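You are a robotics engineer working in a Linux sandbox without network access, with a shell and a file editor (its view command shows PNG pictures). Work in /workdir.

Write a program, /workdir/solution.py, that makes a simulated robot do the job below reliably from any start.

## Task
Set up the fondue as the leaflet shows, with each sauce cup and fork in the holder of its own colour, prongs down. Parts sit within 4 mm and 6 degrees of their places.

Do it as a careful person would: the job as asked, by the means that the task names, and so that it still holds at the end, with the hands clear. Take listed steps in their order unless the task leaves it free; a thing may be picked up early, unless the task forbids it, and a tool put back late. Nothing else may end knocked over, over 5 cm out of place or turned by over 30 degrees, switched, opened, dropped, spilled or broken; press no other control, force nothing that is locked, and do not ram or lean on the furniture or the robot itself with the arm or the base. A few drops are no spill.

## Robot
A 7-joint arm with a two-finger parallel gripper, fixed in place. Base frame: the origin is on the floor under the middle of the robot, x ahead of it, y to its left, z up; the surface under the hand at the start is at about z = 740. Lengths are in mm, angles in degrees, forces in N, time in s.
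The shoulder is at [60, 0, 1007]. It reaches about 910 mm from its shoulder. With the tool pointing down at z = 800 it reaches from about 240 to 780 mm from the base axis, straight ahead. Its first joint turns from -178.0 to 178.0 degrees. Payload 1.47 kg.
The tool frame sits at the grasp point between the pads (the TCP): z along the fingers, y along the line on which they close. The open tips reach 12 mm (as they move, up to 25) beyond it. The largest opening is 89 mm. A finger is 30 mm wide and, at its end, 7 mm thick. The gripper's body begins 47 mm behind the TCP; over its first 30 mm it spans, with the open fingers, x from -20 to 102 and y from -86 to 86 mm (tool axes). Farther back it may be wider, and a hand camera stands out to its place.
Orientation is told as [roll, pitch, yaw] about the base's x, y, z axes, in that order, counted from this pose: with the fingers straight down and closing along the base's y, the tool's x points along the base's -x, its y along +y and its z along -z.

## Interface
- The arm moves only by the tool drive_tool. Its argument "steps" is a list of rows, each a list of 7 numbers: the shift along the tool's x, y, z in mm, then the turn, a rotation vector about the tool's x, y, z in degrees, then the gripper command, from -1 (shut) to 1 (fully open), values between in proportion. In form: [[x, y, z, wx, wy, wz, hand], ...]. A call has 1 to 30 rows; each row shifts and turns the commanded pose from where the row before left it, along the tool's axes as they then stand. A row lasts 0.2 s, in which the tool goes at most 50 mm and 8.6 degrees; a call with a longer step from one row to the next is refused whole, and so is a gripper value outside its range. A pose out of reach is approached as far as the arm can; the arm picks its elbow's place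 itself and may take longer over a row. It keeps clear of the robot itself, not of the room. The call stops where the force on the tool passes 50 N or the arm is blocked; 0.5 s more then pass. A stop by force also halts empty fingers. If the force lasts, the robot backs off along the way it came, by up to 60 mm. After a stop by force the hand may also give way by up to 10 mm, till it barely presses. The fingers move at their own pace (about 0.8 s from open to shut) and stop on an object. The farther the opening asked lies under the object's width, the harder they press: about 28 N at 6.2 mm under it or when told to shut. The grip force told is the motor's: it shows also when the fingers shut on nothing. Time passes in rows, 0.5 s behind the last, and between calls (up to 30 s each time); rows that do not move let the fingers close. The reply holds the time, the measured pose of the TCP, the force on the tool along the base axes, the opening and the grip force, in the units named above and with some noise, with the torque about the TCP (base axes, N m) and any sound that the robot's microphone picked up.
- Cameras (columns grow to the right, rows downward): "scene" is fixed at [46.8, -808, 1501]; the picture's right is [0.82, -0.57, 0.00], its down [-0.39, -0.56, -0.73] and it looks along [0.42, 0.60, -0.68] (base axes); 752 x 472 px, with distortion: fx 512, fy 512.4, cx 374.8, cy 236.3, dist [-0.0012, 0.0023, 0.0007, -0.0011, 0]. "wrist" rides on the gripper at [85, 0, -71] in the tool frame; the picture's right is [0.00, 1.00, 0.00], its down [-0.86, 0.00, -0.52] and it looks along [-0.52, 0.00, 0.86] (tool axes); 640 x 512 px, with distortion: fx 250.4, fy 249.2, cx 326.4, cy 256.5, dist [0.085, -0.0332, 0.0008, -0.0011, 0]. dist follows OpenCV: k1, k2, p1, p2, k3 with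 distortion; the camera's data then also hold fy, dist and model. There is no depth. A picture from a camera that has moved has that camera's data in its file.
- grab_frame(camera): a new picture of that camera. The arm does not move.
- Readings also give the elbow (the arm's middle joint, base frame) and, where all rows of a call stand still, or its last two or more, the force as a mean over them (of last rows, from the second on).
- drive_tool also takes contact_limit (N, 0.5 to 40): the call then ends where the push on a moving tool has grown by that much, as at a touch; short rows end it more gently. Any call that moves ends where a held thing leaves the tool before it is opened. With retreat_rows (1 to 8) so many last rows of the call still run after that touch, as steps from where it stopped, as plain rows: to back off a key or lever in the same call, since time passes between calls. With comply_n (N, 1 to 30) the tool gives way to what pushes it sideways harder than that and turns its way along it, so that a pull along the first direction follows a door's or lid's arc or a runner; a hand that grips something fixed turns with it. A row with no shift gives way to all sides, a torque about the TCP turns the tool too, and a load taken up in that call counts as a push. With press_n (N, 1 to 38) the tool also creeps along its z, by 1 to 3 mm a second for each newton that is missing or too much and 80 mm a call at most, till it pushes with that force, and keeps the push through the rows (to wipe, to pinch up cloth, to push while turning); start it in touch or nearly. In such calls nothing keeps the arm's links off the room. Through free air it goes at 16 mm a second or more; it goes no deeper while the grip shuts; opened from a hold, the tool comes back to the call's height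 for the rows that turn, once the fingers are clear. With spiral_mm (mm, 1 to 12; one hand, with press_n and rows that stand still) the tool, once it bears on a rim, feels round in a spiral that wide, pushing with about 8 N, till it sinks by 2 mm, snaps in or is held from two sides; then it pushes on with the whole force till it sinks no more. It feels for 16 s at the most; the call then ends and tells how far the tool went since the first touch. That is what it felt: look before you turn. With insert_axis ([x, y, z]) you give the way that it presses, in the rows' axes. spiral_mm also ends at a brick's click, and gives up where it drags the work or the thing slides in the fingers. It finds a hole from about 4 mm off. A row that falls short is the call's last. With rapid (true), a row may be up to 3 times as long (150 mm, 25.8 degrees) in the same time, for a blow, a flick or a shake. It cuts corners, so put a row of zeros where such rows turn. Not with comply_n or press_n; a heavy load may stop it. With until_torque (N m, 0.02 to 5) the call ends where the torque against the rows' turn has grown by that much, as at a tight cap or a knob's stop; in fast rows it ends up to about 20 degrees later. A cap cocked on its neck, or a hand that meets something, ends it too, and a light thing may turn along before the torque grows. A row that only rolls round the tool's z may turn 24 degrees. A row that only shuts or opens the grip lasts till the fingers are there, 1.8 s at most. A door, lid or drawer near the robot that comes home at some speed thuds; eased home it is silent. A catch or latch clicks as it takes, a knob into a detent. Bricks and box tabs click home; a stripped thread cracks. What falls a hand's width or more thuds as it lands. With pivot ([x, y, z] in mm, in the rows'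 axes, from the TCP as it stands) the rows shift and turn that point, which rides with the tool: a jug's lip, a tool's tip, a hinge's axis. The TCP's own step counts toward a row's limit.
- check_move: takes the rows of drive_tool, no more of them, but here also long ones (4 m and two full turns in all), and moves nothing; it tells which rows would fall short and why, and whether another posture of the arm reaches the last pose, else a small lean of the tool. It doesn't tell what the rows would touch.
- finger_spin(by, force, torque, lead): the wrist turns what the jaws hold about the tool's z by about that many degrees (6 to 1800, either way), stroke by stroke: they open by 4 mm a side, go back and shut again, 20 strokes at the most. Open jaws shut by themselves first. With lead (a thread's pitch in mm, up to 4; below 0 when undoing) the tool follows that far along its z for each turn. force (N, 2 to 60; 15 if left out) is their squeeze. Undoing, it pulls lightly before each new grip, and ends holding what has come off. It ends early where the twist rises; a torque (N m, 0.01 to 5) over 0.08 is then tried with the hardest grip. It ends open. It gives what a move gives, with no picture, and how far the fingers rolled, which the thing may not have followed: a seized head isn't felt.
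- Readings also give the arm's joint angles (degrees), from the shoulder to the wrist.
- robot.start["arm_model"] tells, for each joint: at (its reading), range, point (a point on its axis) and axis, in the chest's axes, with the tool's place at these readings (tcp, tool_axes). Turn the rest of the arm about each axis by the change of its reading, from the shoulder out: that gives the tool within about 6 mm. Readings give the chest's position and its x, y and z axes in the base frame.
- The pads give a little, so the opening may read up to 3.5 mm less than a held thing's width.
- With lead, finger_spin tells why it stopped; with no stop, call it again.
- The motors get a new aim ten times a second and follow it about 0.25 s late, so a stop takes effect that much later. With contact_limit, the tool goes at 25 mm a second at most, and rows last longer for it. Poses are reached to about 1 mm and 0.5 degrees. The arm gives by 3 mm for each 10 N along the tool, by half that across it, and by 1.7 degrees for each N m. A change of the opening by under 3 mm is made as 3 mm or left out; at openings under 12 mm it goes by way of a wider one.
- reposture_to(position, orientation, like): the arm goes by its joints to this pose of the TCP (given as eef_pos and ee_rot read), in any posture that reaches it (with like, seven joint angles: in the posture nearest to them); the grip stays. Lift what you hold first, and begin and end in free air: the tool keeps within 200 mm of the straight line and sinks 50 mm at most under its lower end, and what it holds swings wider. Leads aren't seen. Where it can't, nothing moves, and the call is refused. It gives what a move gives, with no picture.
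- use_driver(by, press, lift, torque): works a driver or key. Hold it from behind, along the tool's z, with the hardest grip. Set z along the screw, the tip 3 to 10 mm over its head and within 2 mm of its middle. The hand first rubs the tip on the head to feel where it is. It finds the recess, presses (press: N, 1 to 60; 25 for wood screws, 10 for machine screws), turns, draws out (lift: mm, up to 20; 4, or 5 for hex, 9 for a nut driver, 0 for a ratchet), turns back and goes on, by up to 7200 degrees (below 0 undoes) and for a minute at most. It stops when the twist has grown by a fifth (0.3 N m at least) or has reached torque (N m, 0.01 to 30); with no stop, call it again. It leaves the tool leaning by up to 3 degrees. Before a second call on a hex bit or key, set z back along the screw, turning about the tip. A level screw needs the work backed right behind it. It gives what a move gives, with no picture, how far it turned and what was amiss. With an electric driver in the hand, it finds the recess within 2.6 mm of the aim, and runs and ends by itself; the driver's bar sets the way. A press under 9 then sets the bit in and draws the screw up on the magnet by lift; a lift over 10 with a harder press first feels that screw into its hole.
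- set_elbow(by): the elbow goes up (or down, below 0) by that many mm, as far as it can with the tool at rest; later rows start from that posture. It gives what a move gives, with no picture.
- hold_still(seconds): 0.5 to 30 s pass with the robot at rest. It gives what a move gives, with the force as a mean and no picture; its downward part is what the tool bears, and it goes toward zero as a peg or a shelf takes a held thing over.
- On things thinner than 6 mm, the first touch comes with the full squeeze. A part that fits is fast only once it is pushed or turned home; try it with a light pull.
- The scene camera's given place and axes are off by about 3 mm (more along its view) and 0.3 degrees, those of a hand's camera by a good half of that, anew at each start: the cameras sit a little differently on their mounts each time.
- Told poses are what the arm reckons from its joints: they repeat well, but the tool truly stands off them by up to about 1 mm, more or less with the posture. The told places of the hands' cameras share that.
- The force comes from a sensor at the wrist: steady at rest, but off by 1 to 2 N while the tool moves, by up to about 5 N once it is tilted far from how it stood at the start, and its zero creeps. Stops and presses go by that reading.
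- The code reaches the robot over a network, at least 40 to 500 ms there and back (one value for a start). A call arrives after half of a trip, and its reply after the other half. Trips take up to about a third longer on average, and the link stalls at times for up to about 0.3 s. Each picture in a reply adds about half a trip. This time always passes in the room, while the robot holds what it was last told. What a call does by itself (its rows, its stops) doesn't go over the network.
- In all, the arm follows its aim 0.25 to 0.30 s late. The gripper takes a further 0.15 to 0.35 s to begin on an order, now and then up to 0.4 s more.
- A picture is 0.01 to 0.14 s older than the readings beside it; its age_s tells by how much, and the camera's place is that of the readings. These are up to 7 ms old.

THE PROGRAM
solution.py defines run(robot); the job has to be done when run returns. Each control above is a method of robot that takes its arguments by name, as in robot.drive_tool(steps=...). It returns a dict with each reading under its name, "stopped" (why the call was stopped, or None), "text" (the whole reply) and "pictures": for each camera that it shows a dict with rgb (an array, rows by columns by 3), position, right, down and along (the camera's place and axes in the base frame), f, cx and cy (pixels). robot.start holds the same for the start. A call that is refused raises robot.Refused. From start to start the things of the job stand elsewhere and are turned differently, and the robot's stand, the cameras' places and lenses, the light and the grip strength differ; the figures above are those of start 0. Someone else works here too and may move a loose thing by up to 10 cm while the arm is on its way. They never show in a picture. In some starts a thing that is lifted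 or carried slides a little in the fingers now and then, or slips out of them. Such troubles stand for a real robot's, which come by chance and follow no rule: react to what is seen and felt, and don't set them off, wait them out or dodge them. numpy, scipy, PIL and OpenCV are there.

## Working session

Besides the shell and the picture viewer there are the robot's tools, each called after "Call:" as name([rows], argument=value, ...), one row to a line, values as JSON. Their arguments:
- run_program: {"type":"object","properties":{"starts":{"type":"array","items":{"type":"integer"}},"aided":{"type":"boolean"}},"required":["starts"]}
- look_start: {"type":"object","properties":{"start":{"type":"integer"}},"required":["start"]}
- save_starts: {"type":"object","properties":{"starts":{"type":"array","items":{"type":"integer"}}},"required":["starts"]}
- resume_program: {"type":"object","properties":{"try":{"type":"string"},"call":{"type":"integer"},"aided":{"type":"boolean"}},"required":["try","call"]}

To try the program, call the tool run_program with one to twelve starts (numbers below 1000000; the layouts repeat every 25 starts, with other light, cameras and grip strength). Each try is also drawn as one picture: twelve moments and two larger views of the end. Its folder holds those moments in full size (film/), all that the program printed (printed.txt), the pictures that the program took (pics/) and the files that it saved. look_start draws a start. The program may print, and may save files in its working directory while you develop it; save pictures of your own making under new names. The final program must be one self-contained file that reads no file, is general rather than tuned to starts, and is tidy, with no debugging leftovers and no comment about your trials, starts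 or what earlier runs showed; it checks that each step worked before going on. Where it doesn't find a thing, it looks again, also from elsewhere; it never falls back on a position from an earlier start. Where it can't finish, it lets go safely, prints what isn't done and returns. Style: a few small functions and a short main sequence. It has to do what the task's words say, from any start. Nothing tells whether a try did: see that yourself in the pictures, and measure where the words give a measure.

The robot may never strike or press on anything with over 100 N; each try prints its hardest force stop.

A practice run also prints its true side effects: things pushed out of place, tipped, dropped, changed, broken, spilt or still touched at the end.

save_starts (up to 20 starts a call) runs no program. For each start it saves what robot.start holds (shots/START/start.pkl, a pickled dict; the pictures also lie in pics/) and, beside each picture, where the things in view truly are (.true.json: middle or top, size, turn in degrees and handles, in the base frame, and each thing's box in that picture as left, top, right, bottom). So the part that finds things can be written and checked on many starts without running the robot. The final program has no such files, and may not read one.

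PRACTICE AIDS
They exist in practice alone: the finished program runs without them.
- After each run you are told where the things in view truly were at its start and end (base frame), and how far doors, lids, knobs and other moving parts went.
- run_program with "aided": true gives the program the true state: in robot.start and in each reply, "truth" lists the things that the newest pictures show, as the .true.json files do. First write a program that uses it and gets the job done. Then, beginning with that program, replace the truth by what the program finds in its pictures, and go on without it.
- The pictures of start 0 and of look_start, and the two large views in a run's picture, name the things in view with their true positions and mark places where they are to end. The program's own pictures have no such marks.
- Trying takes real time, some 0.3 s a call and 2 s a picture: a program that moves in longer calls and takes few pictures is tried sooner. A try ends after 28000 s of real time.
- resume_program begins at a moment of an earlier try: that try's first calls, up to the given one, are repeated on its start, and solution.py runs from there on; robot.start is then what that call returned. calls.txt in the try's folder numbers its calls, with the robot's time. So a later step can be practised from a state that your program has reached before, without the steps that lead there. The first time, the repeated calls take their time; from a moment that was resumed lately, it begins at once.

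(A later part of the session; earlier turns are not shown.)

```bash
cd /workdir && ls && wc -l src/*.py && cat build.sh mkexp.sh && cat src/a_base.py src/b_shapes.py
```

```text
__pycache__
bal.py
body.py
body_survey.py
build.sh
cage.py
cal.py
cal2.py
cal3.py
col.py
dev.py
drops.py
dv.py
exp_bal.py
exp_cage.py
exp_common.py
exp_drop.py
exp_fork.py
exp_press.py
exp_right.py
exp_wall.py
feel.py
geo.py
inh.py
kin.py
l.py
lib0.py
m0.npy
m1.py
m2.py
meas.py
mkexp.sh
mkrestore.py
mont.py
pics
restore.py
runs
shots
solution.py
src
src_v1
src_v2a
start0
summ.py
t1.py
t10.py
t11.py
t2.py
t3.py
t4.py
t5.py
t6.py
t7.py
t8.py
t9.py
v
   80 src/a_base.py
  161 src/b_shapes.py
  107 src/c_arm.py
  270 src/d_vision.py
   42 src/dbg.py
  124 src/e_bench.py
  160 src/f_plan.py
  331 src/g_job.py
 1275 total
#!/bin/bash
# dev build: with debug; "final" strips it
cd /workdir
if [ "$1" = final ]; then cat src/[a-h]_*.py | grep -v '# DBG' | sed 's/#FINAL //' > solution.py; else cat src/a_base.py src/dbg.py src/[b-h]_*.py > solution.py; fi
python3 -m py_compile solution.py && wc -l solution.py
#!/bin/bash
# builds solution.py from the sources with another run()
cd /workdir; cat src/a_base.py src/dbg.py src/[b-h]_*.py $1 > solution.py; python3 -m py_compile solution.py
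"""Sets up the fondue as its leaflet shows. Lengths are in mm, angles in degrees, poses are 4x4."""
from contextlib import suppress
from dataclasses import dataclass
from itertools import islice, product
from operator import itemgetter

import cv2
import numpy as np
from scipy.spatial.transform import Rotation

TABLE = 740.0
first, last = itemgetter(0), itemgetter(-1)


class Trouble(Exception):
    """A step did not go as planned."""


# ---------------------------------------------------------------- geometry

def shift(x=0.0, y=0.0, z=0.0):
    pose = np.eye(4)
    pose[:3, 3] = x, y, z
    return pose


def turn(x=0.0, y=0.0, z=0.0):
    pose = np.eye(4)
    pose[:3, :3] = cv2.Rodrigues(np.radians([x, y, z], dtype=float))[0]
    return pose


def inv(pose):
    return np.linalg.inv(pose)


def put(pose, points):
    """Points given in a frame, as they lie when that frame has this pose (or each of several)."""
    moved = np.asarray(points, float) @ np.swapaxes(pose[..., :3, :3], -1, -2)
    return moved + (pose[:3, 3] if pose.ndim == 2 else pose[:, None, :3, 3])


def unit(vectors):
    return vectors / np.maximum(np.linalg.norm(vectors, axis=-1, keepdims=True), 1e-9)


def rotvec(pose):
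    return Rotation.from_matrix(pose[:3, :3]).as_rotvec(degrees=True)


def polar(radius, angle):
    return radius * np.cos(np.radians(angle)), radius * np.sin(np.radians(angle))


def bearing(vector):
    return np.degrees(np.arctan2(vector[1], vector[0]))


def wrap(angle, period=360):
    return (angle + period / 2) % period - period / 2


def gap(a, b):
    return np.linalg.norm(a[:3, 3] - b[:3, 3])


def lean(pose):
    return np.degrees(np.arccos(np.clip(pose[2, 2], -1, 1)))


def circle(z, radius, at=(0, 0), count=24):
    x, y = polar(radius, np.arange(count) * 360 / count)
    return np.c_[x + at[0], y + at[1], np.full(count, z)]


def lattice(xs, ys, zs):
    return np.stack(np.meshgrid(xs, ys, zs, indexing="ij"), -1).reshape(-1, 3).astype(float)


DOWN = turn(y=180)


# ---------------------------------------------------------------- what things look like

# hue and its tolerance, least and most saturation, least and most brightness (1 is the picture's median)
COLOURS = {"blue": (222, 30, 0.25, 2, 0.1, 9), "green": (120, 50, 0.2, 2, 0.1, 9), "red": (1, 10, 0.4, 2, 0.1, 9),
           "orange": (15, 9, 0.35, 2, 0.4, 9), "yellow": (42, 10, 0.6, 2, 0.2, 9), "brass": (39, 13, 0.58, 2, 0.2, 9),
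           "stone": (0, 999, -1, 0.27, 0.25, 9), "steel": (0, 999, -1, 0.27, 0.25, 9), "iron": (0, 999, -1, 0.68, -1, 0.65),
           "white": (0, 999, -1, 0.24, 0.7, 9)}


class Shape:
    """Edges, colours and bulk of a thing in its own frame, whose z points up from the middle of its foot."""

    def __init__(self):
        self.edges, self.walls, self.bulk, self.coats = np.zeros((0, 12)), np.zeros((0, 6)), np.zeros((0, 3)), []

    def rims(self, z, *radii, at=(0, 0), up=1, out=0):
        """Adds circular edges between a face that looks up (1) or down (-1) and a wall that looks out (1) or in (-1)."""
        for radius in radii:
            points = circle(z, radius, at, int(12 + radius / 2))
            outward = unit(points - [*at, z])
            faces = np.c_[np.tile([0, 0, up], (len(points), 1)), 0.4 * out * outward]
            self.edges = np.r_[self.edges, np.c_[points, np.cross([0, 0, 1], outward), faces]]
        return self

    def turned(self, *profile, at=(0, 0)):
        """Adds a round wall through the given (z, radius) pairs."""
        for (z0, r0), (z1, r1) in zip(profile, profile[1:]):
            count = int(np.hypot(z1 - z0, r1 - r0) / 6) + 2
            for z, radius in np.linspace((z0, r0), (z1, r1), count):
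                self.solid(circle(z, radius, at, int(radius) + 2))
            for z, radius in np.linspace((z0, r0), (z1, r1), count + 2)[1:-1]:
                self.walls = np.r_[self.walls, [[*at, z, radius, (r1 - r0) / (z1 - z0), side] for side in (-1, 1)]]
        return self

    def border(self, *corners):
        for a, b in zip(np.array(corners), np.array(corners[1:])):
            points = np.linspace(a, b, int(np.sqrt(np.linalg.norm(b - a))) + 2)[1:-1]
            self.edges = np.r_[self.edges, np.c_[points, np.tile([*unit(b - a), 0, 0, 1, 0, 0, -1], (len(points), 1))]]
        return self

    def solid(self, points):
        self.bulk = np.r_[self.bulk, points]
        return self

    def coat(self, colour, inside, outside):
        """Adds points that show the colour, and points around them that do not."""
        self.coats.append((colour, np.vstack(inside), np.vstack(outside)))
        return self

    def middle(self):
        return np.array([0, 0, self.bulk[:, 2].max() / 2])

    def outline(self, eyes):
        """For each eye: points and directions of the edges and silhouettes, and which of them face it."""
        sight = unit(eyes[:, None] - self.edges[:, :3])
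        facing = np.maximum(*(np.einsum("ijk,jk->ij", sight, face) for face in np.hsplit(self.edges[:, 6:], 2))) > 0.06
        x, y, z, radius, slope, side = self.walls.T
        ahead, aside, height = eyes[:, :1] - x, eyes[:, 1:2] - y, eyes[:, 2:] - z
        cosine = (radius + slope * height) / np.hypot(ahead, aside)
        angle = np.arctan2(aside, ahead) + side * np.arccos(np.clip(cosine, -1, 1))
        c, s = np.cos(angle), np.sin(angle)
        walls = np.stack(np.broadcast_arrays(x + radius * c, y + radius * s, z, slope * c, slope * s, 1), -1)
        lines = np.concatenate([np.tile(self.edges[:, :6], (len(eyes), 1, 1)), walls], 1)
        return lines[..., :3], lines[..., 3:], np.c_[facing, abs(cosine) < 0.9]


SLAB_TOP = 18
SOCKETS = [polar(65, angle) for angle in (0, 120, 240)]
HOLDERS = {"yellow": polar(111, -135), "blue": polar(111, 45), "red": polar(111, 135), "green": polar(111, -45)}
TUBES = {"blue": polar(126, 15), "yellow": polar(126, -100), "red": polar(126, 100), "green": polar(126, -15)}


def slab_shape():
    shape = Shape().rims(16, 144.6).rims(18.5, 30, 33.1).solid(circle(14, 143, count=120))
    for at in SOCKETS:
        shape.turned((18, 10), (39, 10), at=at).rims(39, 6.1, 10, at=at)
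    for colour, at in HOLDERS.items():
        shape.solid(circle(21, 26, at)).rims(22.5, 23.3, 28, at=at)
        shape.coat(colour, [circle(22, 25.5, at, 8)], [circle(18, 14, at, 6)])
    for colour, at in TUBES.items():
        shape.turned((18, 8.3), (87, 8.3), at=at).rims(86.7, 4.8, 8.3, at=at)
        shape.coat(colour, [lattice([at[0]], [at[1]], range(25, 90, 15))], [circle(18, 24, at, 3)])
    return shape.coat("stone", [circle(18, 85, count=9)], [circle(0, 165, count=12)])


def burner_shape():
    shape = Shape().turned((1, 29), (17, 29)).rims(17.4, 29.1, out=1).rims(16.6, 22.8).rims(0.6, 28.9, up=-1, out=1)
    return shape.coat("steel", [circle(17, 26, count=12), circle(9, 12, count=6)], [circle(9, 41, count=12)])


def tin_shape():
    shape = Shape().turned((1, 21.9), (31, 21.9)).solid(circle(33, 16)).solid(circle(33, 8))
    shape.rims(0.6, 21.7, up=-1, out=1).rims(30.9, 21.8, out=1).rims(32.9, 19.15)
    return shape.coat("blue", [circle(32, 15, count=9), circle(5, 17, count=9)], [circle(16, 36, count=12)])


def crown_shape():
    shape = Shape().turned((1, 27), (13, 27)).solid(circle(17, 22)).solid(circle(17, 14))
    shape.rims(0.7, 26.9, up=-1, out=1).rims(17, 10.7, 24.95)
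    return shape.coat("brass", [circle(17, 21, count=12)], [circle(9, 38, count=12), circle(17, 4, count=4)])


def cup_shape(colour):
    shape = Shape().turned((8, 25), (35, 27.7)).rims(35.6, 27.9, out=1).rims(35.6, 24.7).rims(4.7, 24, up=-1, out=1)
    shape.rims(0.3, 22, up=-1, out=-1).solid(circle(0, 22))
    return shape.coat(colour, [circle(33, 24, count=12), circle(8, 18, count=6)], [circle(18, 42, count=12)])


def leg_shape():
    shape = Shape().turned((0, 5.7), (91, 5.7)).turned((94, 3.7), (103, 3.7))
    shape.rims(105, 2.3, out=1).rims(0.4, 5.8, up=-1, out=1)
    return shape.coat("iron", [lattice([0], [0], range(20, 101, 10))], [lattice([-11, 11], [-11, 11], [30, 60, 90, 120])])


def ring_shape():
    shape = Shape().turned((1, 55.8), (15, 55.8)).solid(circle(15, 48, count=48))
    shape.rims(15.6, 47.1, 55.75).rims(1.4, 55.9, up=-1, out=1).rims(0.8, 47.2, up=-1, out=-1)
    for at in SOCKETS:
        shape.turned((1, 11.5), (15, 11.5), at=at).rims(15, 5.1, 11.5, at=at)
    between_eyes = put(turn(z=60), circle(8, 71, count=3))
    shape.coat("iron", [circle(8, 51.5, count=18)], [circle(8, 33, count=9), put(turn(z=20), between_eyes), between_eyes])
    return shape.coat("iron", [circle(12, 71, count=3)], [between_eyes])


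def pot_shape():
    shape = Shape().turned((12, 60), (73, 61)).solid(circle(0, 46, count=48))
    shape.rims(74, 61.9, out=1).rims(74, 57.7).rims(11, 60, up=-1, out=1)
    for side in (-1, 1):
        shape.border((64 * side, -15.3, 63), (85.5 * side, -15.3, 63), (85.5 * side, 15.3, 63), (64 * side, 15.3, 63))
        shape.solid(lattice(np.arange(66, 87, 6.5) * side, range(-15, 16, 6), [54, 63]))
    shape.coat("orange", [circle(72, 60, count=18)], [circle(74, 45, count=9), circle(40, 100, count=9)])
    return shape.coat("orange", [lattice([-80, -68, 68, 80], [-10, 10], [63])], [lattice([-80, 80], [-24, 24], [63])])


def guard_shape():
    shape = Shape().turned((6.7, 64), (20, 27.5), (31, 27.5)).solid(circle(0, 55, count=48))
    shape.rims(6.7, 64.05, out=1).rims(31.1, 24.95)
    return shape.coat("steel", [circle(9, 57, count=12), circle(17, 38, count=6)], [circle(5, 76, count=12)])


def fork_shape(colour):
    shape = Shape().turned((35, 1.8), (133, 1.8)).turned((138, 5.9), (215, 5.9)).turned((195, 5.9), (217, 5.9))
    shape.rims(220, 4.4, out=1).rims(138.5, 5.9, up=-1, out=1).rims(135, 4, up=-1, out=1).solid(lattice([0], [0], range(0, 35, 4)))
    return shape.coat(colour, [lattice([0], [0], range(139, 218, 6))],
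                      [lattice([0], [-14, 0, 14], [126, 229]), lattice([0], [-14, 14], [150, 177, 204])])


def leaflet_shape():
    tilted = shift(z=4) @ turn(y=-60)
    shape = Shape().border(*put(tilted, [(300, -210, 0), (0, -210, 0), (0, 210, 0), (300, 210, 0), (300, -210, 0)]))
    shape.solid(put(tilted, lattice(range(0, 301, 10), range(-210, 211, 10), [0])))
    inside = [lattice([6], range(-180, 181, 40), [0]), lattice(range(10, 200, 40), [-203, 203], [0])]
    outside = [lattice([-14], range(-180, 181, 40), [0]), lattice(range(0, 30, 10), [-225, 225], [0])]
    return shape.coat("white", [put(tilted, np.vstack(inside))], [put(tilted, np.vstack(outside))])


def bowl_shape():
    shape = Shape().turned((0, 25), (34, 37.5)).rims(34, 37.5).solid(lattice(*[range(-18, 19, 6)] * 2, [50]))
    return shape.coat("white", [circle(30, 11, count=9)], [circle(34, 35, count=9), circle(10, 60, count=9)])
```

```bash
cd /workdir && cat src/c_arm.py src/d_vision.py
```

```text
# ---------------------------------------------------------------- the arm

class Chain:
    """Kinematics of the arm."""

    def __init__(self, start):
        model, chest = start["arm_model"], np.array(start["chest position"])
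        self.zero = np.array(model["at"])
        self.low, self.high = np.array(model["range"]).T + [[8, 8, 8, 33, 8, 8, 15], [-8, -8, -8, -6, -8, -8, -15]]
        self.points, self.axes = np.array(model["point"]) + chest, unit(np.array(model["axis"]))
        self.tool = shift(*(chest + model["tcp"]))
        self.tool[:3, :3] = Rotation.from_matrix(np.array(model["tool_axes"]).T).as_matrix()

    def forward(self, joints):
        """The tool's pose, and a point and the direction of each joint's axis."""
        turns = Rotation.from_rotvec(self.axes * (joints - self.zero)[:, None], degrees=True).as_matrix()
        pose, points, axes = np.eye(4), np.zeros((7, 3)), np.zeros((7, 3))
        for i, (matrix, point) in enumerate(zip(turns, self.points)):
            points[i], axes[i] = put(pose, point), pose[:3, :3] @ self.axes[i]
            pose[:3, 3] += pose[:3, :3] @ (point - matrix @ point)
            pose[:3, :3] = pose[:3, :3] @ matrix
        return pose @ self.tool, points, axes

    def solve(self, goal, joints, upright=0.0):
        """Joint angles near the given ones that reach the goal well inside their ranges, or None."""
        low, high = np.minimum(self.low, joints - 1), np.maximum(self.high, joints + 1)
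        for step in range(30):
            pose, points, axes = self.forward(joints)
            error = np.r_[goal[:3, 3] - pose[:3, 3], 300 * np.radians(rotvec(goal @ inv(pose)))]
            if np.linalg.norm(error) < 1 and (abs(upright * joints[2]) < 2 or step > 20):
                return joints
            jacobian = np.r_[np.cross(axes, pose[:3, 3] - points).T, 300 * axes.T]
            inverse = jacobian.T @ np.linalg.inv(jacobian @ jacobian.T + 25 * np.eye(6))
            pull = np.radians([0, 0, -upright * joints[2] * (step < 20), 0, 0, 0, 0])
            change = np.degrees(inverse @ (error - jacobian @ pull) + pull)
            joints = np.clip(joints + change * 25 / max(25, abs(change).max()), low, high)
        return None

    def posture(self, goal):
        """Joint angles that reach the goal with the elbow up, or None."""
        azimuth = bearing(goal[:3, 3] - self.points[0])
        roll = np.clip(wrap(azimuth - bearing(goal[:3, 1]) - 90), -160, 160)
        return self.solve(goal, np.array([azimuth, 15, 0, 100, 0, 65, roll]), 0.7)


def blend(a, b, share):
    pose = turn(*(share * rotvec(b @ inv(a)))) @ a
    pose[:3, 3] = a[:3, 3] + share * (b[:3, 3] - a[:3, 3])
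    return pose


def between(a, b, step=40.0, angle=7.5):
    """Poses on the straight way from a to b."""
    count = int(np.ceil(max(1, gap(a, b) / step, np.linalg.norm(rotvec(b @ inv(a))) / angle)))
    return [blend(a, b, (index + 1) / count) for index in range(count)]


class Arm:
    """Drives the tool through poses in the base frame and keeps the latest readings."""

    def __init__(self, robot):
        self.robot, self.chain, self.grip = robot, Chain(robot.start), 1.0
        self.read(robot.start)
        self.aim = self.pose

    def read(self, reply):
        self.pose = shift(*reply["eef_pos"])
        self.pose[:3, :3] = Rotation.from_euler("xyz", reply["ee_rot"], degrees=True).as_matrix() @ DOWN[:3, :3]
        self.joints, self.opening = np.array(reply["joint angles"]), reply["opening"]
        self.stopped = reply["stopped"]
        log("   read", reply["time_s"], self.pose[:3, 3], reply["ft_force"], self.opening, self.joints.round(), (self.stopped or "")[:70], SOUND(reply))  # DBG

    def follow(self, poses, **options):
        """Runs through the poses, one row each; tells whether the tool got to the last one."""
        for done in range(0, len(poses), 30):
            rows = []
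            for pose in poses[done:done + 30]:
                step, self.aim = inv(self.aim) @ pose, pose
                rows.append([*map(float, step[:3, 3]), *map(float, rotvec(step)), self.grip])
            self.read(self.robot.drive_tool(steps=rows, **options))
            log("   off", len(rows), (self.pose - self.aim)[:3, 3], rotvec(self.pose @ inv(self.aim)))  # DBG
            if self.stopped or gap(self.aim, self.pose) > 6:
                self.aim = self.pose
                return False
        self.aim = blend(self.aim, self.pose, 0.6)
        return True

    def slide(self, goal, step=30.0, **options):
        return self.follow(between(self.aim, goal, step), **options)

    def lift(self, height):
        return height == 0 or self.slide(shift(z=height) @ self.aim, 12.0 if height < 60 else 25.0)

    def swing(self, goal):
        """Goes by the joints to the goal, into the posture with the elbow up."""
        angles = Rotation.from_matrix(goal[:3, :3] @ DOWN[:3, :3]).as_euler("xyz", degrees=True)
        like = self.chain.posture(goal)
        self.read(self.robot.reposture_to(position=goal[:3, 3].tolist(), orientation=angles.tolist(), like=like.tolist()))
        self.aim = goal if gap(goal, self.pose) < 3 else self.pose

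    def wait(self, seconds):
        self.read(self.robot.hold_still(seconds=seconds))

    def set_opening(self, width):
        self.grip = float(np.clip(width / 44.5 - 1, -1, 1))
        self.read(self.robot.drive_tool(steps=[[0, 0, 0, 0, 0, 0, self.grip]]))


# ---------------------------------------------------------------- seeing

FLAT, FREE = np.array([20, 20, 0, 0, 0, 10]), np.array([8, 8, 8, 10, 10, 10])
RANDOM = np.random.default_rng(0)


def hand_boxes(opening):
    """Middles and half sizes of boxes around the hand, in the tool frame and mirrored in y."""
    side, tip = opening / 2, finger_reach(opening)
    spans = np.array([[-15, 15, side, side + 8, tip - 22, tip], [-15, 15, side, side + 18, tip - 55, tip - 22],
                      [-16, 16, side, side + 42, tip - 100, tip - 55], [-22, 25, 0, 52, -85, -47],
                      [-40, 40, 0, 52, -150, -77], [20, 102, 0, 16, -102, -62], [-55, 0, 0, 22, -130, -85]])
    return spans.reshape(-1, 3, 2)


def finger_reach(opening):
    return np.sqrt(55 ** 2 - (opening / 2 - 9) ** 2) - 30


def camera_pose(picture):
    pose = shift(*picture["position"])
    pose[:3, :3] = Rotation.from_matrix(np.c_[picture["right"], picture["down"], picture["along"]]).as_matrix()
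    return pose


class Optics:
    """What is known of the wrist camera: its told place on the hand, the error of that, and its colour cast."""

    def __init__(self, start, tool):
        self.place = inv(tool) @ camera_pose(start["pictures"]["wrist"])
        self.error, self.balance = np.eye(4), np.ones(3)


class View:
    """One picture of the wrist camera."""

    def __init__(self, picture, optics, opening):
        self.lens, self.optics, self.told = picture, optics, camera_pose(picture)
        self.tool = self.told @ inv(optics.place)
        self.image = cv2.GaussianBlur(np.asarray(picture["rgb"], np.float32), (0, 0), 0.6)
        self.hand = np.full(self.image.shape[:2], 5000, np.float32)
        for box in hand_boxes(opening)[:4]:
            for side in (-1, 1):
                pixels = self.pixels(put(self.tool, lattice(*box) * [1, side, 1]))[0]
                cv2.fillConvexPoly(self.hand, cv2.convexHull(pixels.astype(np.int32)), 0)
        self.hand[:4] = self.hand[-4:] = self.hand[:, :4] = self.hand[:, -4:] = 0
        self.free, self.maps = self.hand, {}

    def pose(self):
        return self.told @ self.optics.error

    def pixels(self, points):
        """Where the points lie in the picture, and how far ahead of the camera."""
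        x, y, depth = np.moveaxis(put(inv(self.pose()), points), -1, 0)
        x, y = x / np.maximum(depth, 1), y / np.maximum(depth, 1)
        square = np.minimum(x * x + y * y, 3)
        k1, k2, p1, p2, k3 = self.lens["dist"]
        gain = 1 + square * (k1 + square * (k2 + square * k3)) + 2 * (p1 * y + p2 * x).clip(-0.1, 0.1)
        return np.stack([self.lens["f"] * (x * gain + p2 * square) + self.lens["cx"],
                         self.lens["fy"] * (y * gain + p1 * square) + self.lens["cy"]], -1), depth

    def hide(self, points, slack=8):
        """Takes what lies more than the slack behind these points as unseen."""
        pixels, depth = self.pixels(points)
        self.free = np.full_like(self.hand, 5000)
        shown = np.flatnonzero((depth > 20) & (abs(pixels - [320, 256]).max(1) < 350))
        for i in shown[np.argsort(-depth[shown])]:
            size = int(4.2 * self.lens["f"] / depth[i]) + 1
            cv2.circle(self.free, pixels[i].astype(int).tolist(), size, float(depth[i] + slack), -1)
        self.free = np.minimum(self.free, self.hand)

    def cells(self, pixels):
        return tuple(np.moveaxis(np.clip(pixels[..., ::-1] + 0.5, 0, np.array(self.free.shape) - 1).astype(int), -1, 0))

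    def shows(self, pixels, depth):
        return (depth > 20) & (depth < self.free[self.cells(pixels)])

    def colour(self, name):
        """How well each pixel fits a colour, from 0 to 1. Iron is darker than its surroundings, steel less green than stone."""
        key = name, *self.optics.balance
        if key not in self.maps:
            balanced = (self.image * self.optics.balance).astype(np.float32)
            hue, saturation, value = cv2.split(cv2.cvtColor(balanced, cv2.COLOR_RGB2HSV))
            value /= 1 + (cv2.morphologyEx(value, cv2.MORPH_CLOSE, np.ones((45, 45))) if name == "iron"
                          else np.median(value[self.hand > 0]))
            middle, tolerance, pale, vivid, dark, bright = COLOURS[name]
            margin = np.minimum.reduce([(tolerance - abs(wrap(hue - middle))) / 5, (saturation - pale) / 0.1,
                                        (vivid - saturation) / 0.1, (value - dark) / 0.15, (bright - value) / 0.3])
            share = np.clip(margin + 0.5, 0, 1)
            if name == "steel":
                red, green, blue = cv2.split(cv2.GaussianBlur(balanced, (0, 0), 1.2))
                share *= np.interp((red + blue - 2 * green) / (green + 5), (0.02, 0.06), (0.4, 1))
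            self.maps[key] = cv2.GaussianBlur(share, (0, 0), 1)
        return self.maps[key]

    def contour(self, shape, poses):
        """At each pose: the shape's edge points, their pixels, the edges' directions as complex numbers, and which show."""
        points, along, facing = shape.outline((inv(poses) @ self.pose())[:, :3, 3])
        pixels, depth = self.pixels(put(poses, points))
        direction = (self.pixels(put(poses, points + 0.1 * along))[0] - pixels) @ [1, 1j]
        return points, pixels, direction / (abs(direction) + 1e-9), facing & self.shows(pixels, depth)

    def alignment(self, shape, poses):
        """How well the picture's edges run along the shape's at each of the poses."""
        if "edges" not in self.maps:
            slope = ((cv2.Sobel(self.image, -1, 1, 0) + 1j * cv2.Sobel(self.image, -1, 0, 1)) ** 2).sum(2)
            slope /= abs(slope) + 1200
            self.maps["edges"] = cv2.GaussianBlur(slope.real, (0, 0), 1.5) - 1j * cv2.GaussianBlur(slope.imag, (0, 0), 1.5)
        _, pixels, direction, seen = self.contour(shape, poses)
        return -((self.maps["edges"][self.cells(pixels)] * direction ** 2).real * seen).sum(1) / (seen.sum(1) + 15)

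    def match(self, shape, pose, reach):
        """For the shape's visible edge points: the nearest edge within reach pixels, its normal and its strength."""
        *found, seen = self.contour(shape, pose[None])
        points, start, direction = (values[seen] for values in found)
        normal = np.c_[-direction.imag, direction.real]
        if not len(points):
            return points, start, normal, np.zeros(0)
        steps = np.arange(-reach - 1, reach + 1.1, 0.25)
        across = (start[:, None] + steps[:, None] * normal[:, None]).astype(np.float32)
        profile = cv2.remap(self.image, across[..., 0], across[..., 1], cv2.INTER_CUBIC, borderMode=cv2.BORDER_REPLICATE)
        change = np.linalg.norm(profile[:, 4:] - profile[:, :-4], axis=2)
        before, here, after, steps = change[:, :-2], change[:, 1:-1], change[:, 2:], steps[3:-3]
        peaks = here * (here >= before) * (here > after)
        best = np.arange(len(points)), (peaks * np.exp(-1.4 * (steps / reach) ** 2)).argmax(1)
        offset = steps[best[1]] + ((before - after) / np.minimum(before - 2 * here + after, -1e-3) / 8)[best].clip(-0.2, 0.2)
        return points, start + offset[:, None] * normal, normal, peaks[best] ** 2 / (peaks[best] ** 2 + 36)


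def coverage(views, colour, points):
    """The share of the colour at the points (last but one axis), over the views that show them; a half if none does."""
    total = count = 0
    for view in views:
        pixels, depth = view.pixels(points)
        seen = view.shows(pixels, depth)
        total, count = total + (view.colour(colour)[view.cells(pixels)] * seen).mean(-1), count + seen.mean(-1)
    return (total + 0.2) / (count + 0.4)


def likeness(shape, views, poses, stride=1):
    """How well the shape's colours fit the views at each of the poses, up to 1."""
    return sum(coverage(views, colour, put(poses, inside[::stride])) - coverage(views, colour, put(poses, outside[::stride]))
               for colour, inside, outside in shape.coats) / len(shape.coats)


def fit(shape, views, pose, spread, frame=None, reaches=(6, 4, 2, 2)):
    """Draws the pose onto the edges in the views; also gives the share of edges that agree.

    spread tells how far it may shift along and turn about the frame's axes. Six more values free the camera's mount.
    """
    frame = shift(*put(pose, shape.middle())) if frame is None else frame
    optics, error, spread = views[0].optics, views[0].optics.error, np.r_[spread, np.zeros(12 - len(spread))]

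    def moved(state):
        change = state * spread
        optics.error = error @ shift(*change[6:9]) @ turn(*change[9:])
        return frame @ shift(*change[:3]) @ turn(*change[3:6]) @ inv(frame) @ pose

    def misfit(state):
        trial = moved(state)
        return np.concatenate([((view.pixels(put(trial, points))[0] - edge) * normal).sum(1)
                               for view, (points, edge, normal, _) in zip(views, matches)])

    state = np.zeros(12)
    for reach in reaches:
        matches = [view.match(shape, moved(state), reach) for view in views]
        strength = np.concatenate([match[3] for match in matches])
        residual = misfit(state)
        slopes = np.array([100 * (misfit(state + step / 100) - residual) if step @ spread else 0 * residual
                           for step in np.eye(12)])
        for _ in range(4):
            weighted = slopes * strength / (1 + (residual / (0.25 * reach)) ** 2)
            step = -np.linalg.solve(weighted @ slopes.T + np.eye(12), weighted @ residual + state)
            state, residual = state + step, residual + step @ slopes
    return moved(state), (strength * np.exp(-residual ** 2)).sum() / (len(strength) + 5)


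def motions(states):
    """Poses from rows of shifts and rotation vectors."""
    poses = np.tile(np.eye(4), (len(states), 1, 1))
    poses[:, :3, :3], poses[:, :3, 3] = Rotation.from_rotvec(states[:, 3:], degrees=True).as_matrix(), states[:, :3]
    return poses


def climb(rate, states, step, breadth=250):
    """Breeds the states towards a high rating with ever smaller random steps, keeping unlike ones; the best come first."""
    scores = rate(states)
    for size in np.geomspace(1, 0.06, 12):
        order = np.argsort(-scores)
        niches = np.unique(states[order] // np.maximum(2 * step, 0.1), axis=0, return_index=True)[1]
        best = order[np.sort(niches)[:int(breadth * (0.1 + size ** 2))]]
        trials = np.repeat(states[best], 6, axis=0)
        trials += RANDOM.normal(0, size, trials.shape) * step
        states, scores = np.r_[states[best], trials], np.r_[scores[best], rate(trials)]
    return states[np.argsort(-scores)]


def rating(shape, views, poses):
    return np.mean([view.alignment(shape, poses) for view in views], 0) + 0.3 * likeness(shape, views, poses)


def scored(shape, views, pose, spread, *options):
    """The fitted pose, and how well its edges and colours agree with the views."""
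    pose, agreement = fit(shape, views, pose, spread, *options)
    return pose, agreement * likeness(shape, views, pose)


def settle(shape, views, pose, spread, frame=None):
    """The best pose within the spread of a guess, and its score."""
    frame = shift(*put(pose, shape.middle())) if frame is None else frame

    def poses(states):
        return frame @ motions(states * spread) @ inv(frame) @ pose

    states = RANDOM.normal(0, 1, (600, 6)) * RANDOM.uniform(0, 1.5, (600, 1))
    states = climb(lambda trials: rating(shape, views, poses(trials)) - 0.01 * (trials ** 2).sum(1), states, 0.5, 100)
    return scored(shape, views, poses(states[:1])[0], np.minimum(spread, 2), frame, (3, 2, 2))


def best_of(shape, views, poses, spread, taken):
    """Fits the first few poses that lie apart from each other and from the taken points; gives the best and its score."""
    def middles(poses):
        return put(poses, shape.middle()[None])

    def free(poses):
        return (np.linalg.norm(middles(poses) - taken, axis=2) > 11).all(1)

    found, poses = [(poses[0], 0)], poses[free(poses)]
    while len(found) < 12 and len(poses):
        found.append(scored(shape, views, poses[0], spread))
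        apart = np.linalg.norm(middles(poses) - middles(poses[:1]), axis=2)[:, 0] > 3 * len(found)
        poses = poses[apart | (poses[:, :3, 2] @ poses[0, :3, 2] < 0.9)]
    found.append(settle(shape, views, max(found, key=last)[0], spread / 2))
    return max(((pose, score * free(pose[None])[0]) for pose, score in found), key=last)


def search_level(shape, views, rest, middle, reach):
    """Likely poses of a shape that rests as given within reach of a point, the best first."""
    rest = shift(*-put(rest, shape.coats[0][1].mean(0))[:2]) @ rest
    states = RANDOM.uniform(-1, 1, (int(reach ** 2 / 7), 6)) * [reach, reach, 0, 0, 0, 180] + [*middle[:2], 0, 0, 0, 0]
    states = states[(np.hypot(*(states[:, :2] - middle[:2]).T) < reach) & (abs(np.hypot(*states[:, :2].T) - 570) < 380)]
    states = states[np.argsort(-likeness(shape, views, motions(states) @ rest, 4))[:3000]]
    states = climb(lambda trials: likeness(shape, views, motions(trials) @ rest), states, np.array([10, 10, 0, 0, 0, 30]))
    return motions(np.stack([states, states + [0, 0, 0, 0, 0, 180]], 1).reshape(-1, 6)) @ rest


def search_fallen(shape, views, middle, reach):
    """Likely poses of a shape that lies anyhow within reach of a point, the best first."""
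    colour, inside, _ = shape.coats[0]
    pivot, count = shift(*-inside.mean(0)), 20000
    spots = RANDOM.uniform([-1, -1, 0], 1, (15 * count, 3)) ** [1, 1, 3] * [reach, reach, 220] + [*middle[:2], TABLE + 3]
    spots = spots[np.argsort(-coverage(views, colour, spots[:, None]))[:2000]]
    spins = Rotation.from_quat(RANDOM.normal(size=(count, 4)))
    places = RANDOM.choice(spots, count) - spins.apply(put(pivot, RANDOM.choice(inside, count)))
    states = np.c_[places, spins.as_rotvec(degrees=True)]

    def sunk(trials):
        return np.maximum(TABLE - 2 - put(motions(trials) @ pivot, shape.bulk[::7])[..., 2].min(1), 0) / 50

    step = np.array([6, 6, 6, 15, 15, 15])
    states = climb(lambda trials: likeness(shape, views, motions(trials) @ pivot) - sunk(trials), states, 2 * step)
    states = np.r_[states, turned_over(states)]
    return motions(climb(lambda trials: rating(shape, views, motions(trials) @ pivot) - sunk(trials), states, step)) @ pivot


def turned_over(states):
    spins = Rotation.from_rotvec(states[:, 3:], degrees=True) * Rotation.from_rotvec([np.pi, 0, 0])
    return np.c_[states[:, :3], spins.as_rotvec(degrees=True)]
```

```bash
cd /workdir && cat src/e_bench.py src/f_plan.py src/dbg.py
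```

```text
# ---------------------------------------------------------------- the things on the table

CROSS_PLAY = (2.5, 0.5, 1.5, 0.1, 4, 0.1)  # of a rod that is held across


@dataclass(eq=False)
class Thing:
    name: str
    shape: Shape
    seat: np.ndarray = None  # where it belongs, in the slab's frame
    depth: float = 0  # it is in its seat when it stops less than this above it
    width: float = 0  # between the fingers
    grips: list = ()  # tool poses in its own frame, the best first
    rescue: list = ()  # more of them, for when it has fallen
    period: int = 15  # it is the same after a turn by this much
    reversible: bool = False  # and upside down
    play: tuple = (2.5, 0.7, 3.5, 1.5, 3, 1.5)  # how it may shift and turn in the fingers
    rest: np.ndarray = None  # how it is laid out, if not upright on the table
    mount: np.ndarray = None  # bulk of what it is laid out in
    tippy: bool = False  # it leans in its seat unless it is let go just right
    berth: np.ndarray = None  # its mount, where it was found
    pose: np.ndarray = None
    spare: float = 22  # how much wider than the thing the fingers open
    tried: tuple = ()  # tool poses by which it was to be taken
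    seated: bool = False

    def middle(self):
        return put(self.pose, self.shape.middle())


def grips(width, low, pitches=(0, 20, 35, -20, 45, -35), sides=(0,), turns=(0,)):
    """Tool poses whose finger tips come down to the height low, about the axis or on a wall to its side."""
    poses = []
    for pitch, angle, side in product(pitches, turns, sides):
        slant = np.sin(np.radians(pitch))
        tips = turn(z=angle + 180 * (side < 0)) @ shift(-9 * (slant if side else np.sign(slant)), side, low + 15 * abs(slant))
        poses.append(tips @ turn(y=pitch) @ shift(z=finger_reach(width)) @ DOWN)
    return poses


def cross_grips(heights, pitches, depths):
    """Tool poses across a rod at the given heights, with the fingers' corners reaching past its axis by the depths."""
    return [shift(np.sign(pitch) * (15 * abs(np.cos(np.radians(pitch))) - depth), 0, height) @ turn(y=pitch)
            @ shift(z=finger_reach(12)) @ DOWN for height, depth, pitch in product(heights, depths, pitches)]


def fondue_parts():
    """The parts in the leaflet's order."""
    block = np.vstack([circle(16, radius) for radius in (20, 28, 35)])
    across = range(-24, 25, 6)
    rack = np.r_[lattice([7], across, [193, 199, 205]), lattice([4], across, [50, 55, 60]),
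                 lattice([-13.6], across, range(14, 207, 6))]
    leg_rescue = cross_grips((74, 55, 30), (60, 75, 45, 90, -60, -45, -90, 115, -115), (8, 4.5, 2.5))
    fork_rescue = cross_grips((157, 180, 200, 143), (75, 90, 60, 105, -75, -90), (11, 4.5, 2.5))
    return [
        Thing("burner cup", burner_shape(), shift(z=18), 2.6, 57.6, grips(58, 5.5)),
        Thing("fuel tin", tin_shape(), shift(z=22), 4, 43.5, grips(44, 17)),
        Thing("burner crown", crown_shape(), shift(z=40.5), 3.5, 53.6, grips(54, 3.5)),
        *(Thing(f"{colour} sauce cup", cup_shape(colour), shift(*at, 18), 3, 55.2, grips(55, 16))
          for colour, at in HOLDERS.items()),
        *(Thing("iron leg", leg_shape(), shift(*at, 18), 8, 12, grips(12, 64), leg_rescue, play=(0.7, 0.3, 3, 0.2, 0.3, 0.2),
                rest=shift(z=6), mount=block) for at in SOCKETS),
        Thing("pot ring", ring_shape(), shift(z=109.7), 3.5, 10.4, grips(10, 2.5, (0, 10, -10), (50, -50), (90, 70, 110)),
              grips(10, 2.5, (0, 25, -25, 40, -40), (50, -50), (90, 60, 120)), period=120, reversible=True),
        Thing("fondue pot", pot_shape(), shift(z=120) @ turn(z=90), 2.2, 6.7,
              grips(7, 44, (0, 15, -15, 30), (58.5, -58.5), (0, 25, -25, 45, -45)),
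              grips(7, 55, (0, 25, -25, 45, -45), (58.5, -58.5), (0, 30, -30, 60, -60, 90)), period=180),
        Thing("splash guard", guard_shape(), shift(z=188), 3, 55.2, grips(55, 20.5)),
        *(Thing(f"{colour} fondue fork", fork_shape(colour), shift(*at, 18), 8, 11.5, cross_grips([157], (75, 90), [11]),
                fork_rescue, play=CROSS_PLAY, rest=shift(z=22) @ turn(y=-90), mount=rack, tippy=True) for colour, at in TUBES.items())]


class Ground:
    """Height map of the table and of what stands on it."""

    def __init__(self, points):
        self.heights = {0: np.full((1100, 1100), TABLE, np.float32)}
        np.maximum.at(self.heights[0], self.cells(points), points[:, 2])

    @staticmethod
    def cells(points):
        return tuple(np.moveaxis(points[..., :2] / 2 + 550, -1, 0).astype(int).clip(0, 1099))

    def rise(self, points, margin):
        """How far the points have to go up to clear everything within the margin around them."""
        if margin not in self.heights:
            disc = cv2.getStructuringElement(cv2.MORPH_ELLIPSE, (margin + 1, margin + 1))
            self.heights[margin] = cv2.dilate(self.heights[0], disc)
        return (self.heights[margin][self.cells(points)] - points[..., 2]).max(-1)


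class Bench:
    """The robot, and what it knows of the table."""

    def __init__(self, robot):
        self.robot, self.arm = robot, Arm(robot)
        self.optics = Optics(robot.start, self.arm.pose)
        self.slab, self.parts = Thing("slab", slab_shape()), fondue_parts()
        self.others = [Thing("leaflet", leaflet_shape()), Thing("bowl", bowl_shape())]
        self.base = np.vstack([circle(1050, radius, self.arm.chain.points[0], 90) for radius in range(10, 110, 10)])
        self.held = self.grip = None

    def known(self, without=None):
        things = [self.slab, *self.others, *self.parts]
        return [thing for thing in things if thing.pose is not None and thing is not without]

    def bulk(self, without=None):
        return np.vstack([np.zeros((0, 3)), *(put(thing.pose, thing.shape.bulk) for thing in self.known(without))])

    def obstacles(self, without=None):
        points = [self.base, self.bulk(without), *(part.berth for part in self.parts if part.berth is not None)]
        if self.slab.pose is not None:
            points += [put(self.slab.pose, circle(SLAB_TOP, radius, count=150)) for radius in range(0, 144, 6)]
        return np.vstack(points)

    def ground(self, without=None):
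        return Ground(self.obstacles(without))

    def look(self):
        reply = self.robot.grab_frame(camera="wrist")
        TRUTH(reply)  # DBG
        return View(reply["pictures"]["wrist"], self.optics, self.arm.opening)


# ---------------------------------------------------------------- planning

CLEARANCE = 22
BALL = np.vstack([circle(55 * np.sin(angle), 55 * np.cos(angle), count=12) for angle in (-1.1, -0.4, 0.4, 1.1)])
BENDS = [(0, 0), *product((-150, -90, -40, 40, 90, 150), (0,)), *product((-70, 0, 70), (-60, 60))]
TIMINGS = ((0, 1), (0, 0.4), (0.3, 0.7), (0.65, 1))


def balls(middles):
    return (np.array(middles)[:, None] + BALL).reshape(-1, 3)


def hand_points(opening, spacing=9):
    half = np.vstack([lattice(*(np.linspace(a, b, int((b - a) / spacing) + 2) for a, b in box)) for box in hand_boxes(opening)])
    return np.r_[half, half * [1, -1, 1], balls(lattice([0], [0], [-190, -220, -250]))]


def forearm_clear(chain, ground, joints):
    tool, pivots, _ = chain.forward(joints)
    spine = np.r_[np.linspace(pivots[3], pivots[5], 14), np.linspace(pivots[5], put(tool, [0, 0, -250]), 4)]
    return ground.rise(balls(spine), 14) < 0


def turns(bench, ground, part, pose, grip):
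    """Yields a cost and a pose for each way to turn the part that leaves room and reach for this grip, roomy ones first."""
    chain, hand, options = bench.arm.chain, hand_points(part.width + part.spare), []
    for angle in range(0, 360, part.period):
        turned = pose @ turn(z=angle)
        tool = turned @ grip
        crowded = [ground.rise(put(tool, hand), margin) > 0 for margin in (4, 8, 14, 24)]
        if not crowded[0]:
            twist = abs(wrap(bearing(tool[:3, 1]) - bearing(tool[:3, 3]) + 90))
            options.append((np.dot(crowded, [0, 2, 1, 0.3]) + (twist / 150) ** 2 + (1 + tool[2, 2]) * 3, turned))
    for cost, turned in sorted(options, key=first):
        joints = chain.posture(turned @ grip)
        if joints is not None and forearm_clear(chain, ground, joints):
            for lift, more in ((250, 0), (170, 0.2), (130, 0.6), (70, 1.5)):
                if chain.solve(shift(z=lift) @ turned @ grip, joints) is not None:
                    yield cost + more, turned
                    break


def choose_grip(bench, part):
    """The untried grip that best suits both the part as it stands and its seat, or else the part alone."""
    ground, best = bench.ground(without=part), (np.inf,)
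    ranked = [*((min(0.4 * rank, 1.5), grip) for rank, grip in enumerate(part.grips)),
              *((6 + rank / 40, grip) for rank, grip in enumerate(part.rescue))]

    def best_turn(pose, grip, otherwise):
        options = ((cost, turned) for cost, turned in turns(bench, ground, part, pose, grip)
                   if not any(np.allclose(turned @ grip, tool, atol=[[0.15, 0.15, 0.15, 6]]) for tool in part.tried))
        return min(islice(options, 3), key=first, default=(otherwise, None))

    for (part.spare, tight), (cost, grip) in product(((22, 0), (10, 4)), ranked):
        taking, turned = best_turn(part.pose, grip, np.inf) if cost + tight < best[0] else (np.inf, None)
        if cost + tight + taking < best[0]:
            placing = best_turn(bench.slab.pose @ part.seat, grip, 20)[0]
            best = min(best, (cost + tight + taking + placing, turned, part.spare, grip), key=first)
    if best[0] == np.inf:
        raise Trouble(f"there is no room to grip the {part.name}")
    _, part.pose, part.spare, grip = best
    log("  plan", part.name, best[0], [i for i, g in enumerate([*part.grips, *part.rescue]) if g is grip] + [part.spare] * (part.spare < 22))  # DBG
    part.tried += (part.pose @ grip,)
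    return grip


def outfit(bench):
    """Points of the hand and of what it holds, in the tool's frame."""
    hand = hand_points(bench.arm.opening, 22)
    return hand if bench.held is None else np.r_[hand, put(inv(bench.grip), bench.held.shape.bulk[::2])]


def above(bench, ground, tool):
    """The tool pose, raised till the hand and its load are clear of everything."""
    return shift(z=max(0, ground.rise(put(tool, outfit(bench)), 16) + CLEARANCE)) @ tool


def polar_form(pose):
    """Radius and azimuth of a tool pose, its heading from that azimuth, its roll and its pitch."""
    heading, roll, pitch = Rotation.from_matrix(pose[:3, :3] @ DOWN[:3, :3]).as_euler("ZXY", degrees=True)
    azimuth = bearing(pose[:3, 3])
    return np.array([np.hypot(*pose[:2, 3]), azimuth, (heading - azimuth) % 360, roll, pitch])


def curves(start, goal, step):
    """Yields ways of the tool from start to goal at height zero: bent to either side, and turning early, late or all along."""
    begin, change = polar_form(start), polar_form(goal) - polar_form(start)
    across, time = unit(np.cross([0, 0, 1], (goal - start)[:3, 3]))[:2], np.linspace(0, 1, 400)
    timings = [TIMINGS if abs(angle) > 20 else TIMINGS[:1] for angle in change[[2, 4]]]
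    for (bow, wave), turning, tipping in product(BENDS, *timings):
        shares = [np.interp(time, timing, (0, 1)) for timing in ((0, 1), (0, 1), turning, tipping, tipping)]
        radius, azimuth, heading, roll, pitch = begin[:, None] + change[:, None] * shares
        places = np.c_[polar(radius, azimuth)] + np.outer(bow * np.sin(np.pi * time) + wave * np.sin(2 * np.pi * time), across)
        angles = np.c_[azimuth + heading, roll, pitch]
        effort = np.r_[0, np.cumsum(np.linalg.norm(np.diff(np.c_[places / step, angles / 6], axis=0), axis=1))]
        rows = np.r_[np.searchsorted(effort, np.linspace(0, effort[-1], int(effort[-1]) + 2)[:-1]), -1]
        poses = np.tile(np.eye(4), (len(rows), 1, 1))
        poses[:, :2, 3] = places[rows]
        poses[:, :3, :3] = Rotation.from_euler("ZXY", angles[rows], degrees=True).as_matrix() @ DOWN[:3, :3]
        yield poses


def reaches(arm, ground, poses):
    """Whether the arm can follow the poses smoothly, with its forearm clear."""
    joints = arm.joints
    for pose in poses:
        before, joints = joints, arm.chain.solve(pose, joints)
        if joints is None or abs(joints - before).max() > 25 or not forearm_clear(arm.chain, ground, joints):
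            return False
    log("  predict", joints.round())  # DBG
    return True


def route(bench, ground, tool):
    """Poses that take the hand to just above the tool pose, or None. A load is kept low and away from the table's edge."""
    start, goal, points, ways = bench.arm.aim, above(bench, ground, tool), outfit(bench), []
    step = 30 if bench.held is None else 20
    for poses in curves(start, goal, step):
        heights, rows = ground.rise(put(poses, points), 16) + CLEARANCE, np.arange(len(poses))
        if bench.held is None:
            heights = np.maximum(heights, np.maximum(np.linspace(start[2, 3], goal[2, 3], len(poses)), TABLE + 130))
        poses[:, 2, 3] = (heights - step * np.maximum(abs(rows - rows[:, None]) - 1, 0)).max(1)
        risky = bench.held is not None and put(inv(bench.slab.pose), poses[:, :3, 3])[:, 0] < -140
        ways.append((np.sum((poses[:, 2, 3] - TABLE) / 30 + 8 * risky), poses))
    for _, poses in sorted(ways, key=first)[:60]:
        way = [*between(start, poses[0], 0.7 * step), *poses, *between(poses[-1], goal, 0.7 * step)]
        if reaches(bench.arm, ground, [*way, *between(goal, tool)]):
            log("  route", len(way), "top", poses[:, 2, 3].max(), goal[:3, 3], polar_form(goal))  # DBG
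            return way
    return None


def unwind(bench):
    """Brings the arm into its easy posture, high over the table."""
    arm = bench.arm
    log("NOTE unwind", arm.joints)  # DBG
    arm.lift(max(0, 1100 - arm.aim[2, 3]))
    arm.swing(turn(z=bearing(arm.aim[:3, 3])) @ shift(450, 0, 1130) @ turn(z=180) @ DOWN)


def travel(bench, *tools):
    """Takes the hand to just above the first of the tool poses to which there is a free way; gives its index."""
    ground = bench.ground(without=bench.held)
    for unwound in (False, True):
        if unwound:
            rise_clear(bench)
            unwind(bench)
        for index, tool in enumerate(tools):
            way = route(bench, ground, tool)
            if way is not None:
                if not bench.arm.follow(way):
                    raise Trouble("the arm was stopped on its way")
                return index
    raise Trouble("there is no free way for the arm")


def rise_clear(bench):
    bench.arm.lift(above(bench, bench.ground(without=bench.held), bench.arm.aim)[2, 3] - bench.arm.aim[2, 3])
np.set_printoptions(precision=1, suppress=True, linewidth=200)
_LOG = open("log.txt", "w")
_TRUTH = []
_N = [0]
_LAST = {}
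_CUR = ["-", "-"]
def log(*a):
    if a[0] == "PART": _CUR[:] = a[1], _CUR[0]
    print(*[round(float(x), 2) if isinstance(x, (float, np.floating)) else x for x in a], file=_LOG, flush=True)
def SOUND(reply):
    return " ".join(l for l in reply.get("text", "").split("\n") if "sound" in l.lower() or "thud" in l)[:80]
def TRUTH(reply):
    _N[0] += 1
    _TRUTH[:] = reply.get("truth", [])
    log("  look", _N[0])
    for t in _TRUTH:
        if "leg" in t["name"]: continue
        old = _LAST.get(t["name"])
        if old is not None and np.linalg.norm(np.subtract(old, t["centre"])) > 2.5 and _CUR[0] not in t["name"] and _CUR[1] not in t["name"]: log("NOTE moved", t["name"], old, t["centre"])
        _LAST[t["name"]] = t["centre"]
def _true(thing, c):
    T = [t for t in _TRUTH if thing.name in t["name"]]
    return min(T, key=lambda t: np.linalg.norm(c - t["centre"])) if T else None
def _centre(thing, pose):
    h = {"slab": 88, "burner cup": 17.6, "fuel tin": 32.5, "burner crown": 17, "iron leg": 105, "pot ring": 16, "fondue pot": 74, "splash guard": 32}.get(thing.name, 220 if "fork" in thing.name else 36)
    return put(pose, [0, 0, h / 2])
def _off(thing, pose):
    c = _centre(thing, pose); t = _true(thing, c)
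    if t is None: return None, None
    e = np.array(t["centre"], float)
    if "ring" in thing.name: e[:2] -= polar(10.5, t["yaw"] + 90)
    return c - e, t
def ERR(thing, pose):
    d, t = _off(thing, pose)
    return "" if t is None else f"err {d} tilt {lean(pose):.1f}/{t['tilt']}"
def SEATERR(bench, part):
    d, t = _off(part, bench.slab.pose @ part.seat)
    return "" if t is None else f"{-d} tilt {t['tilt']} yaw {wrap(t['yaw'] - bearing(bench.slab.pose[:3, 0])):.0f}"
def DRAW(view, thing, pose):
    import pickle
    with open("fits.pkl", "ab") as f:
        pickle.dump((_N[0], thing.name, pose, view.optics.error, view.optics.balance, view.told), f)
```

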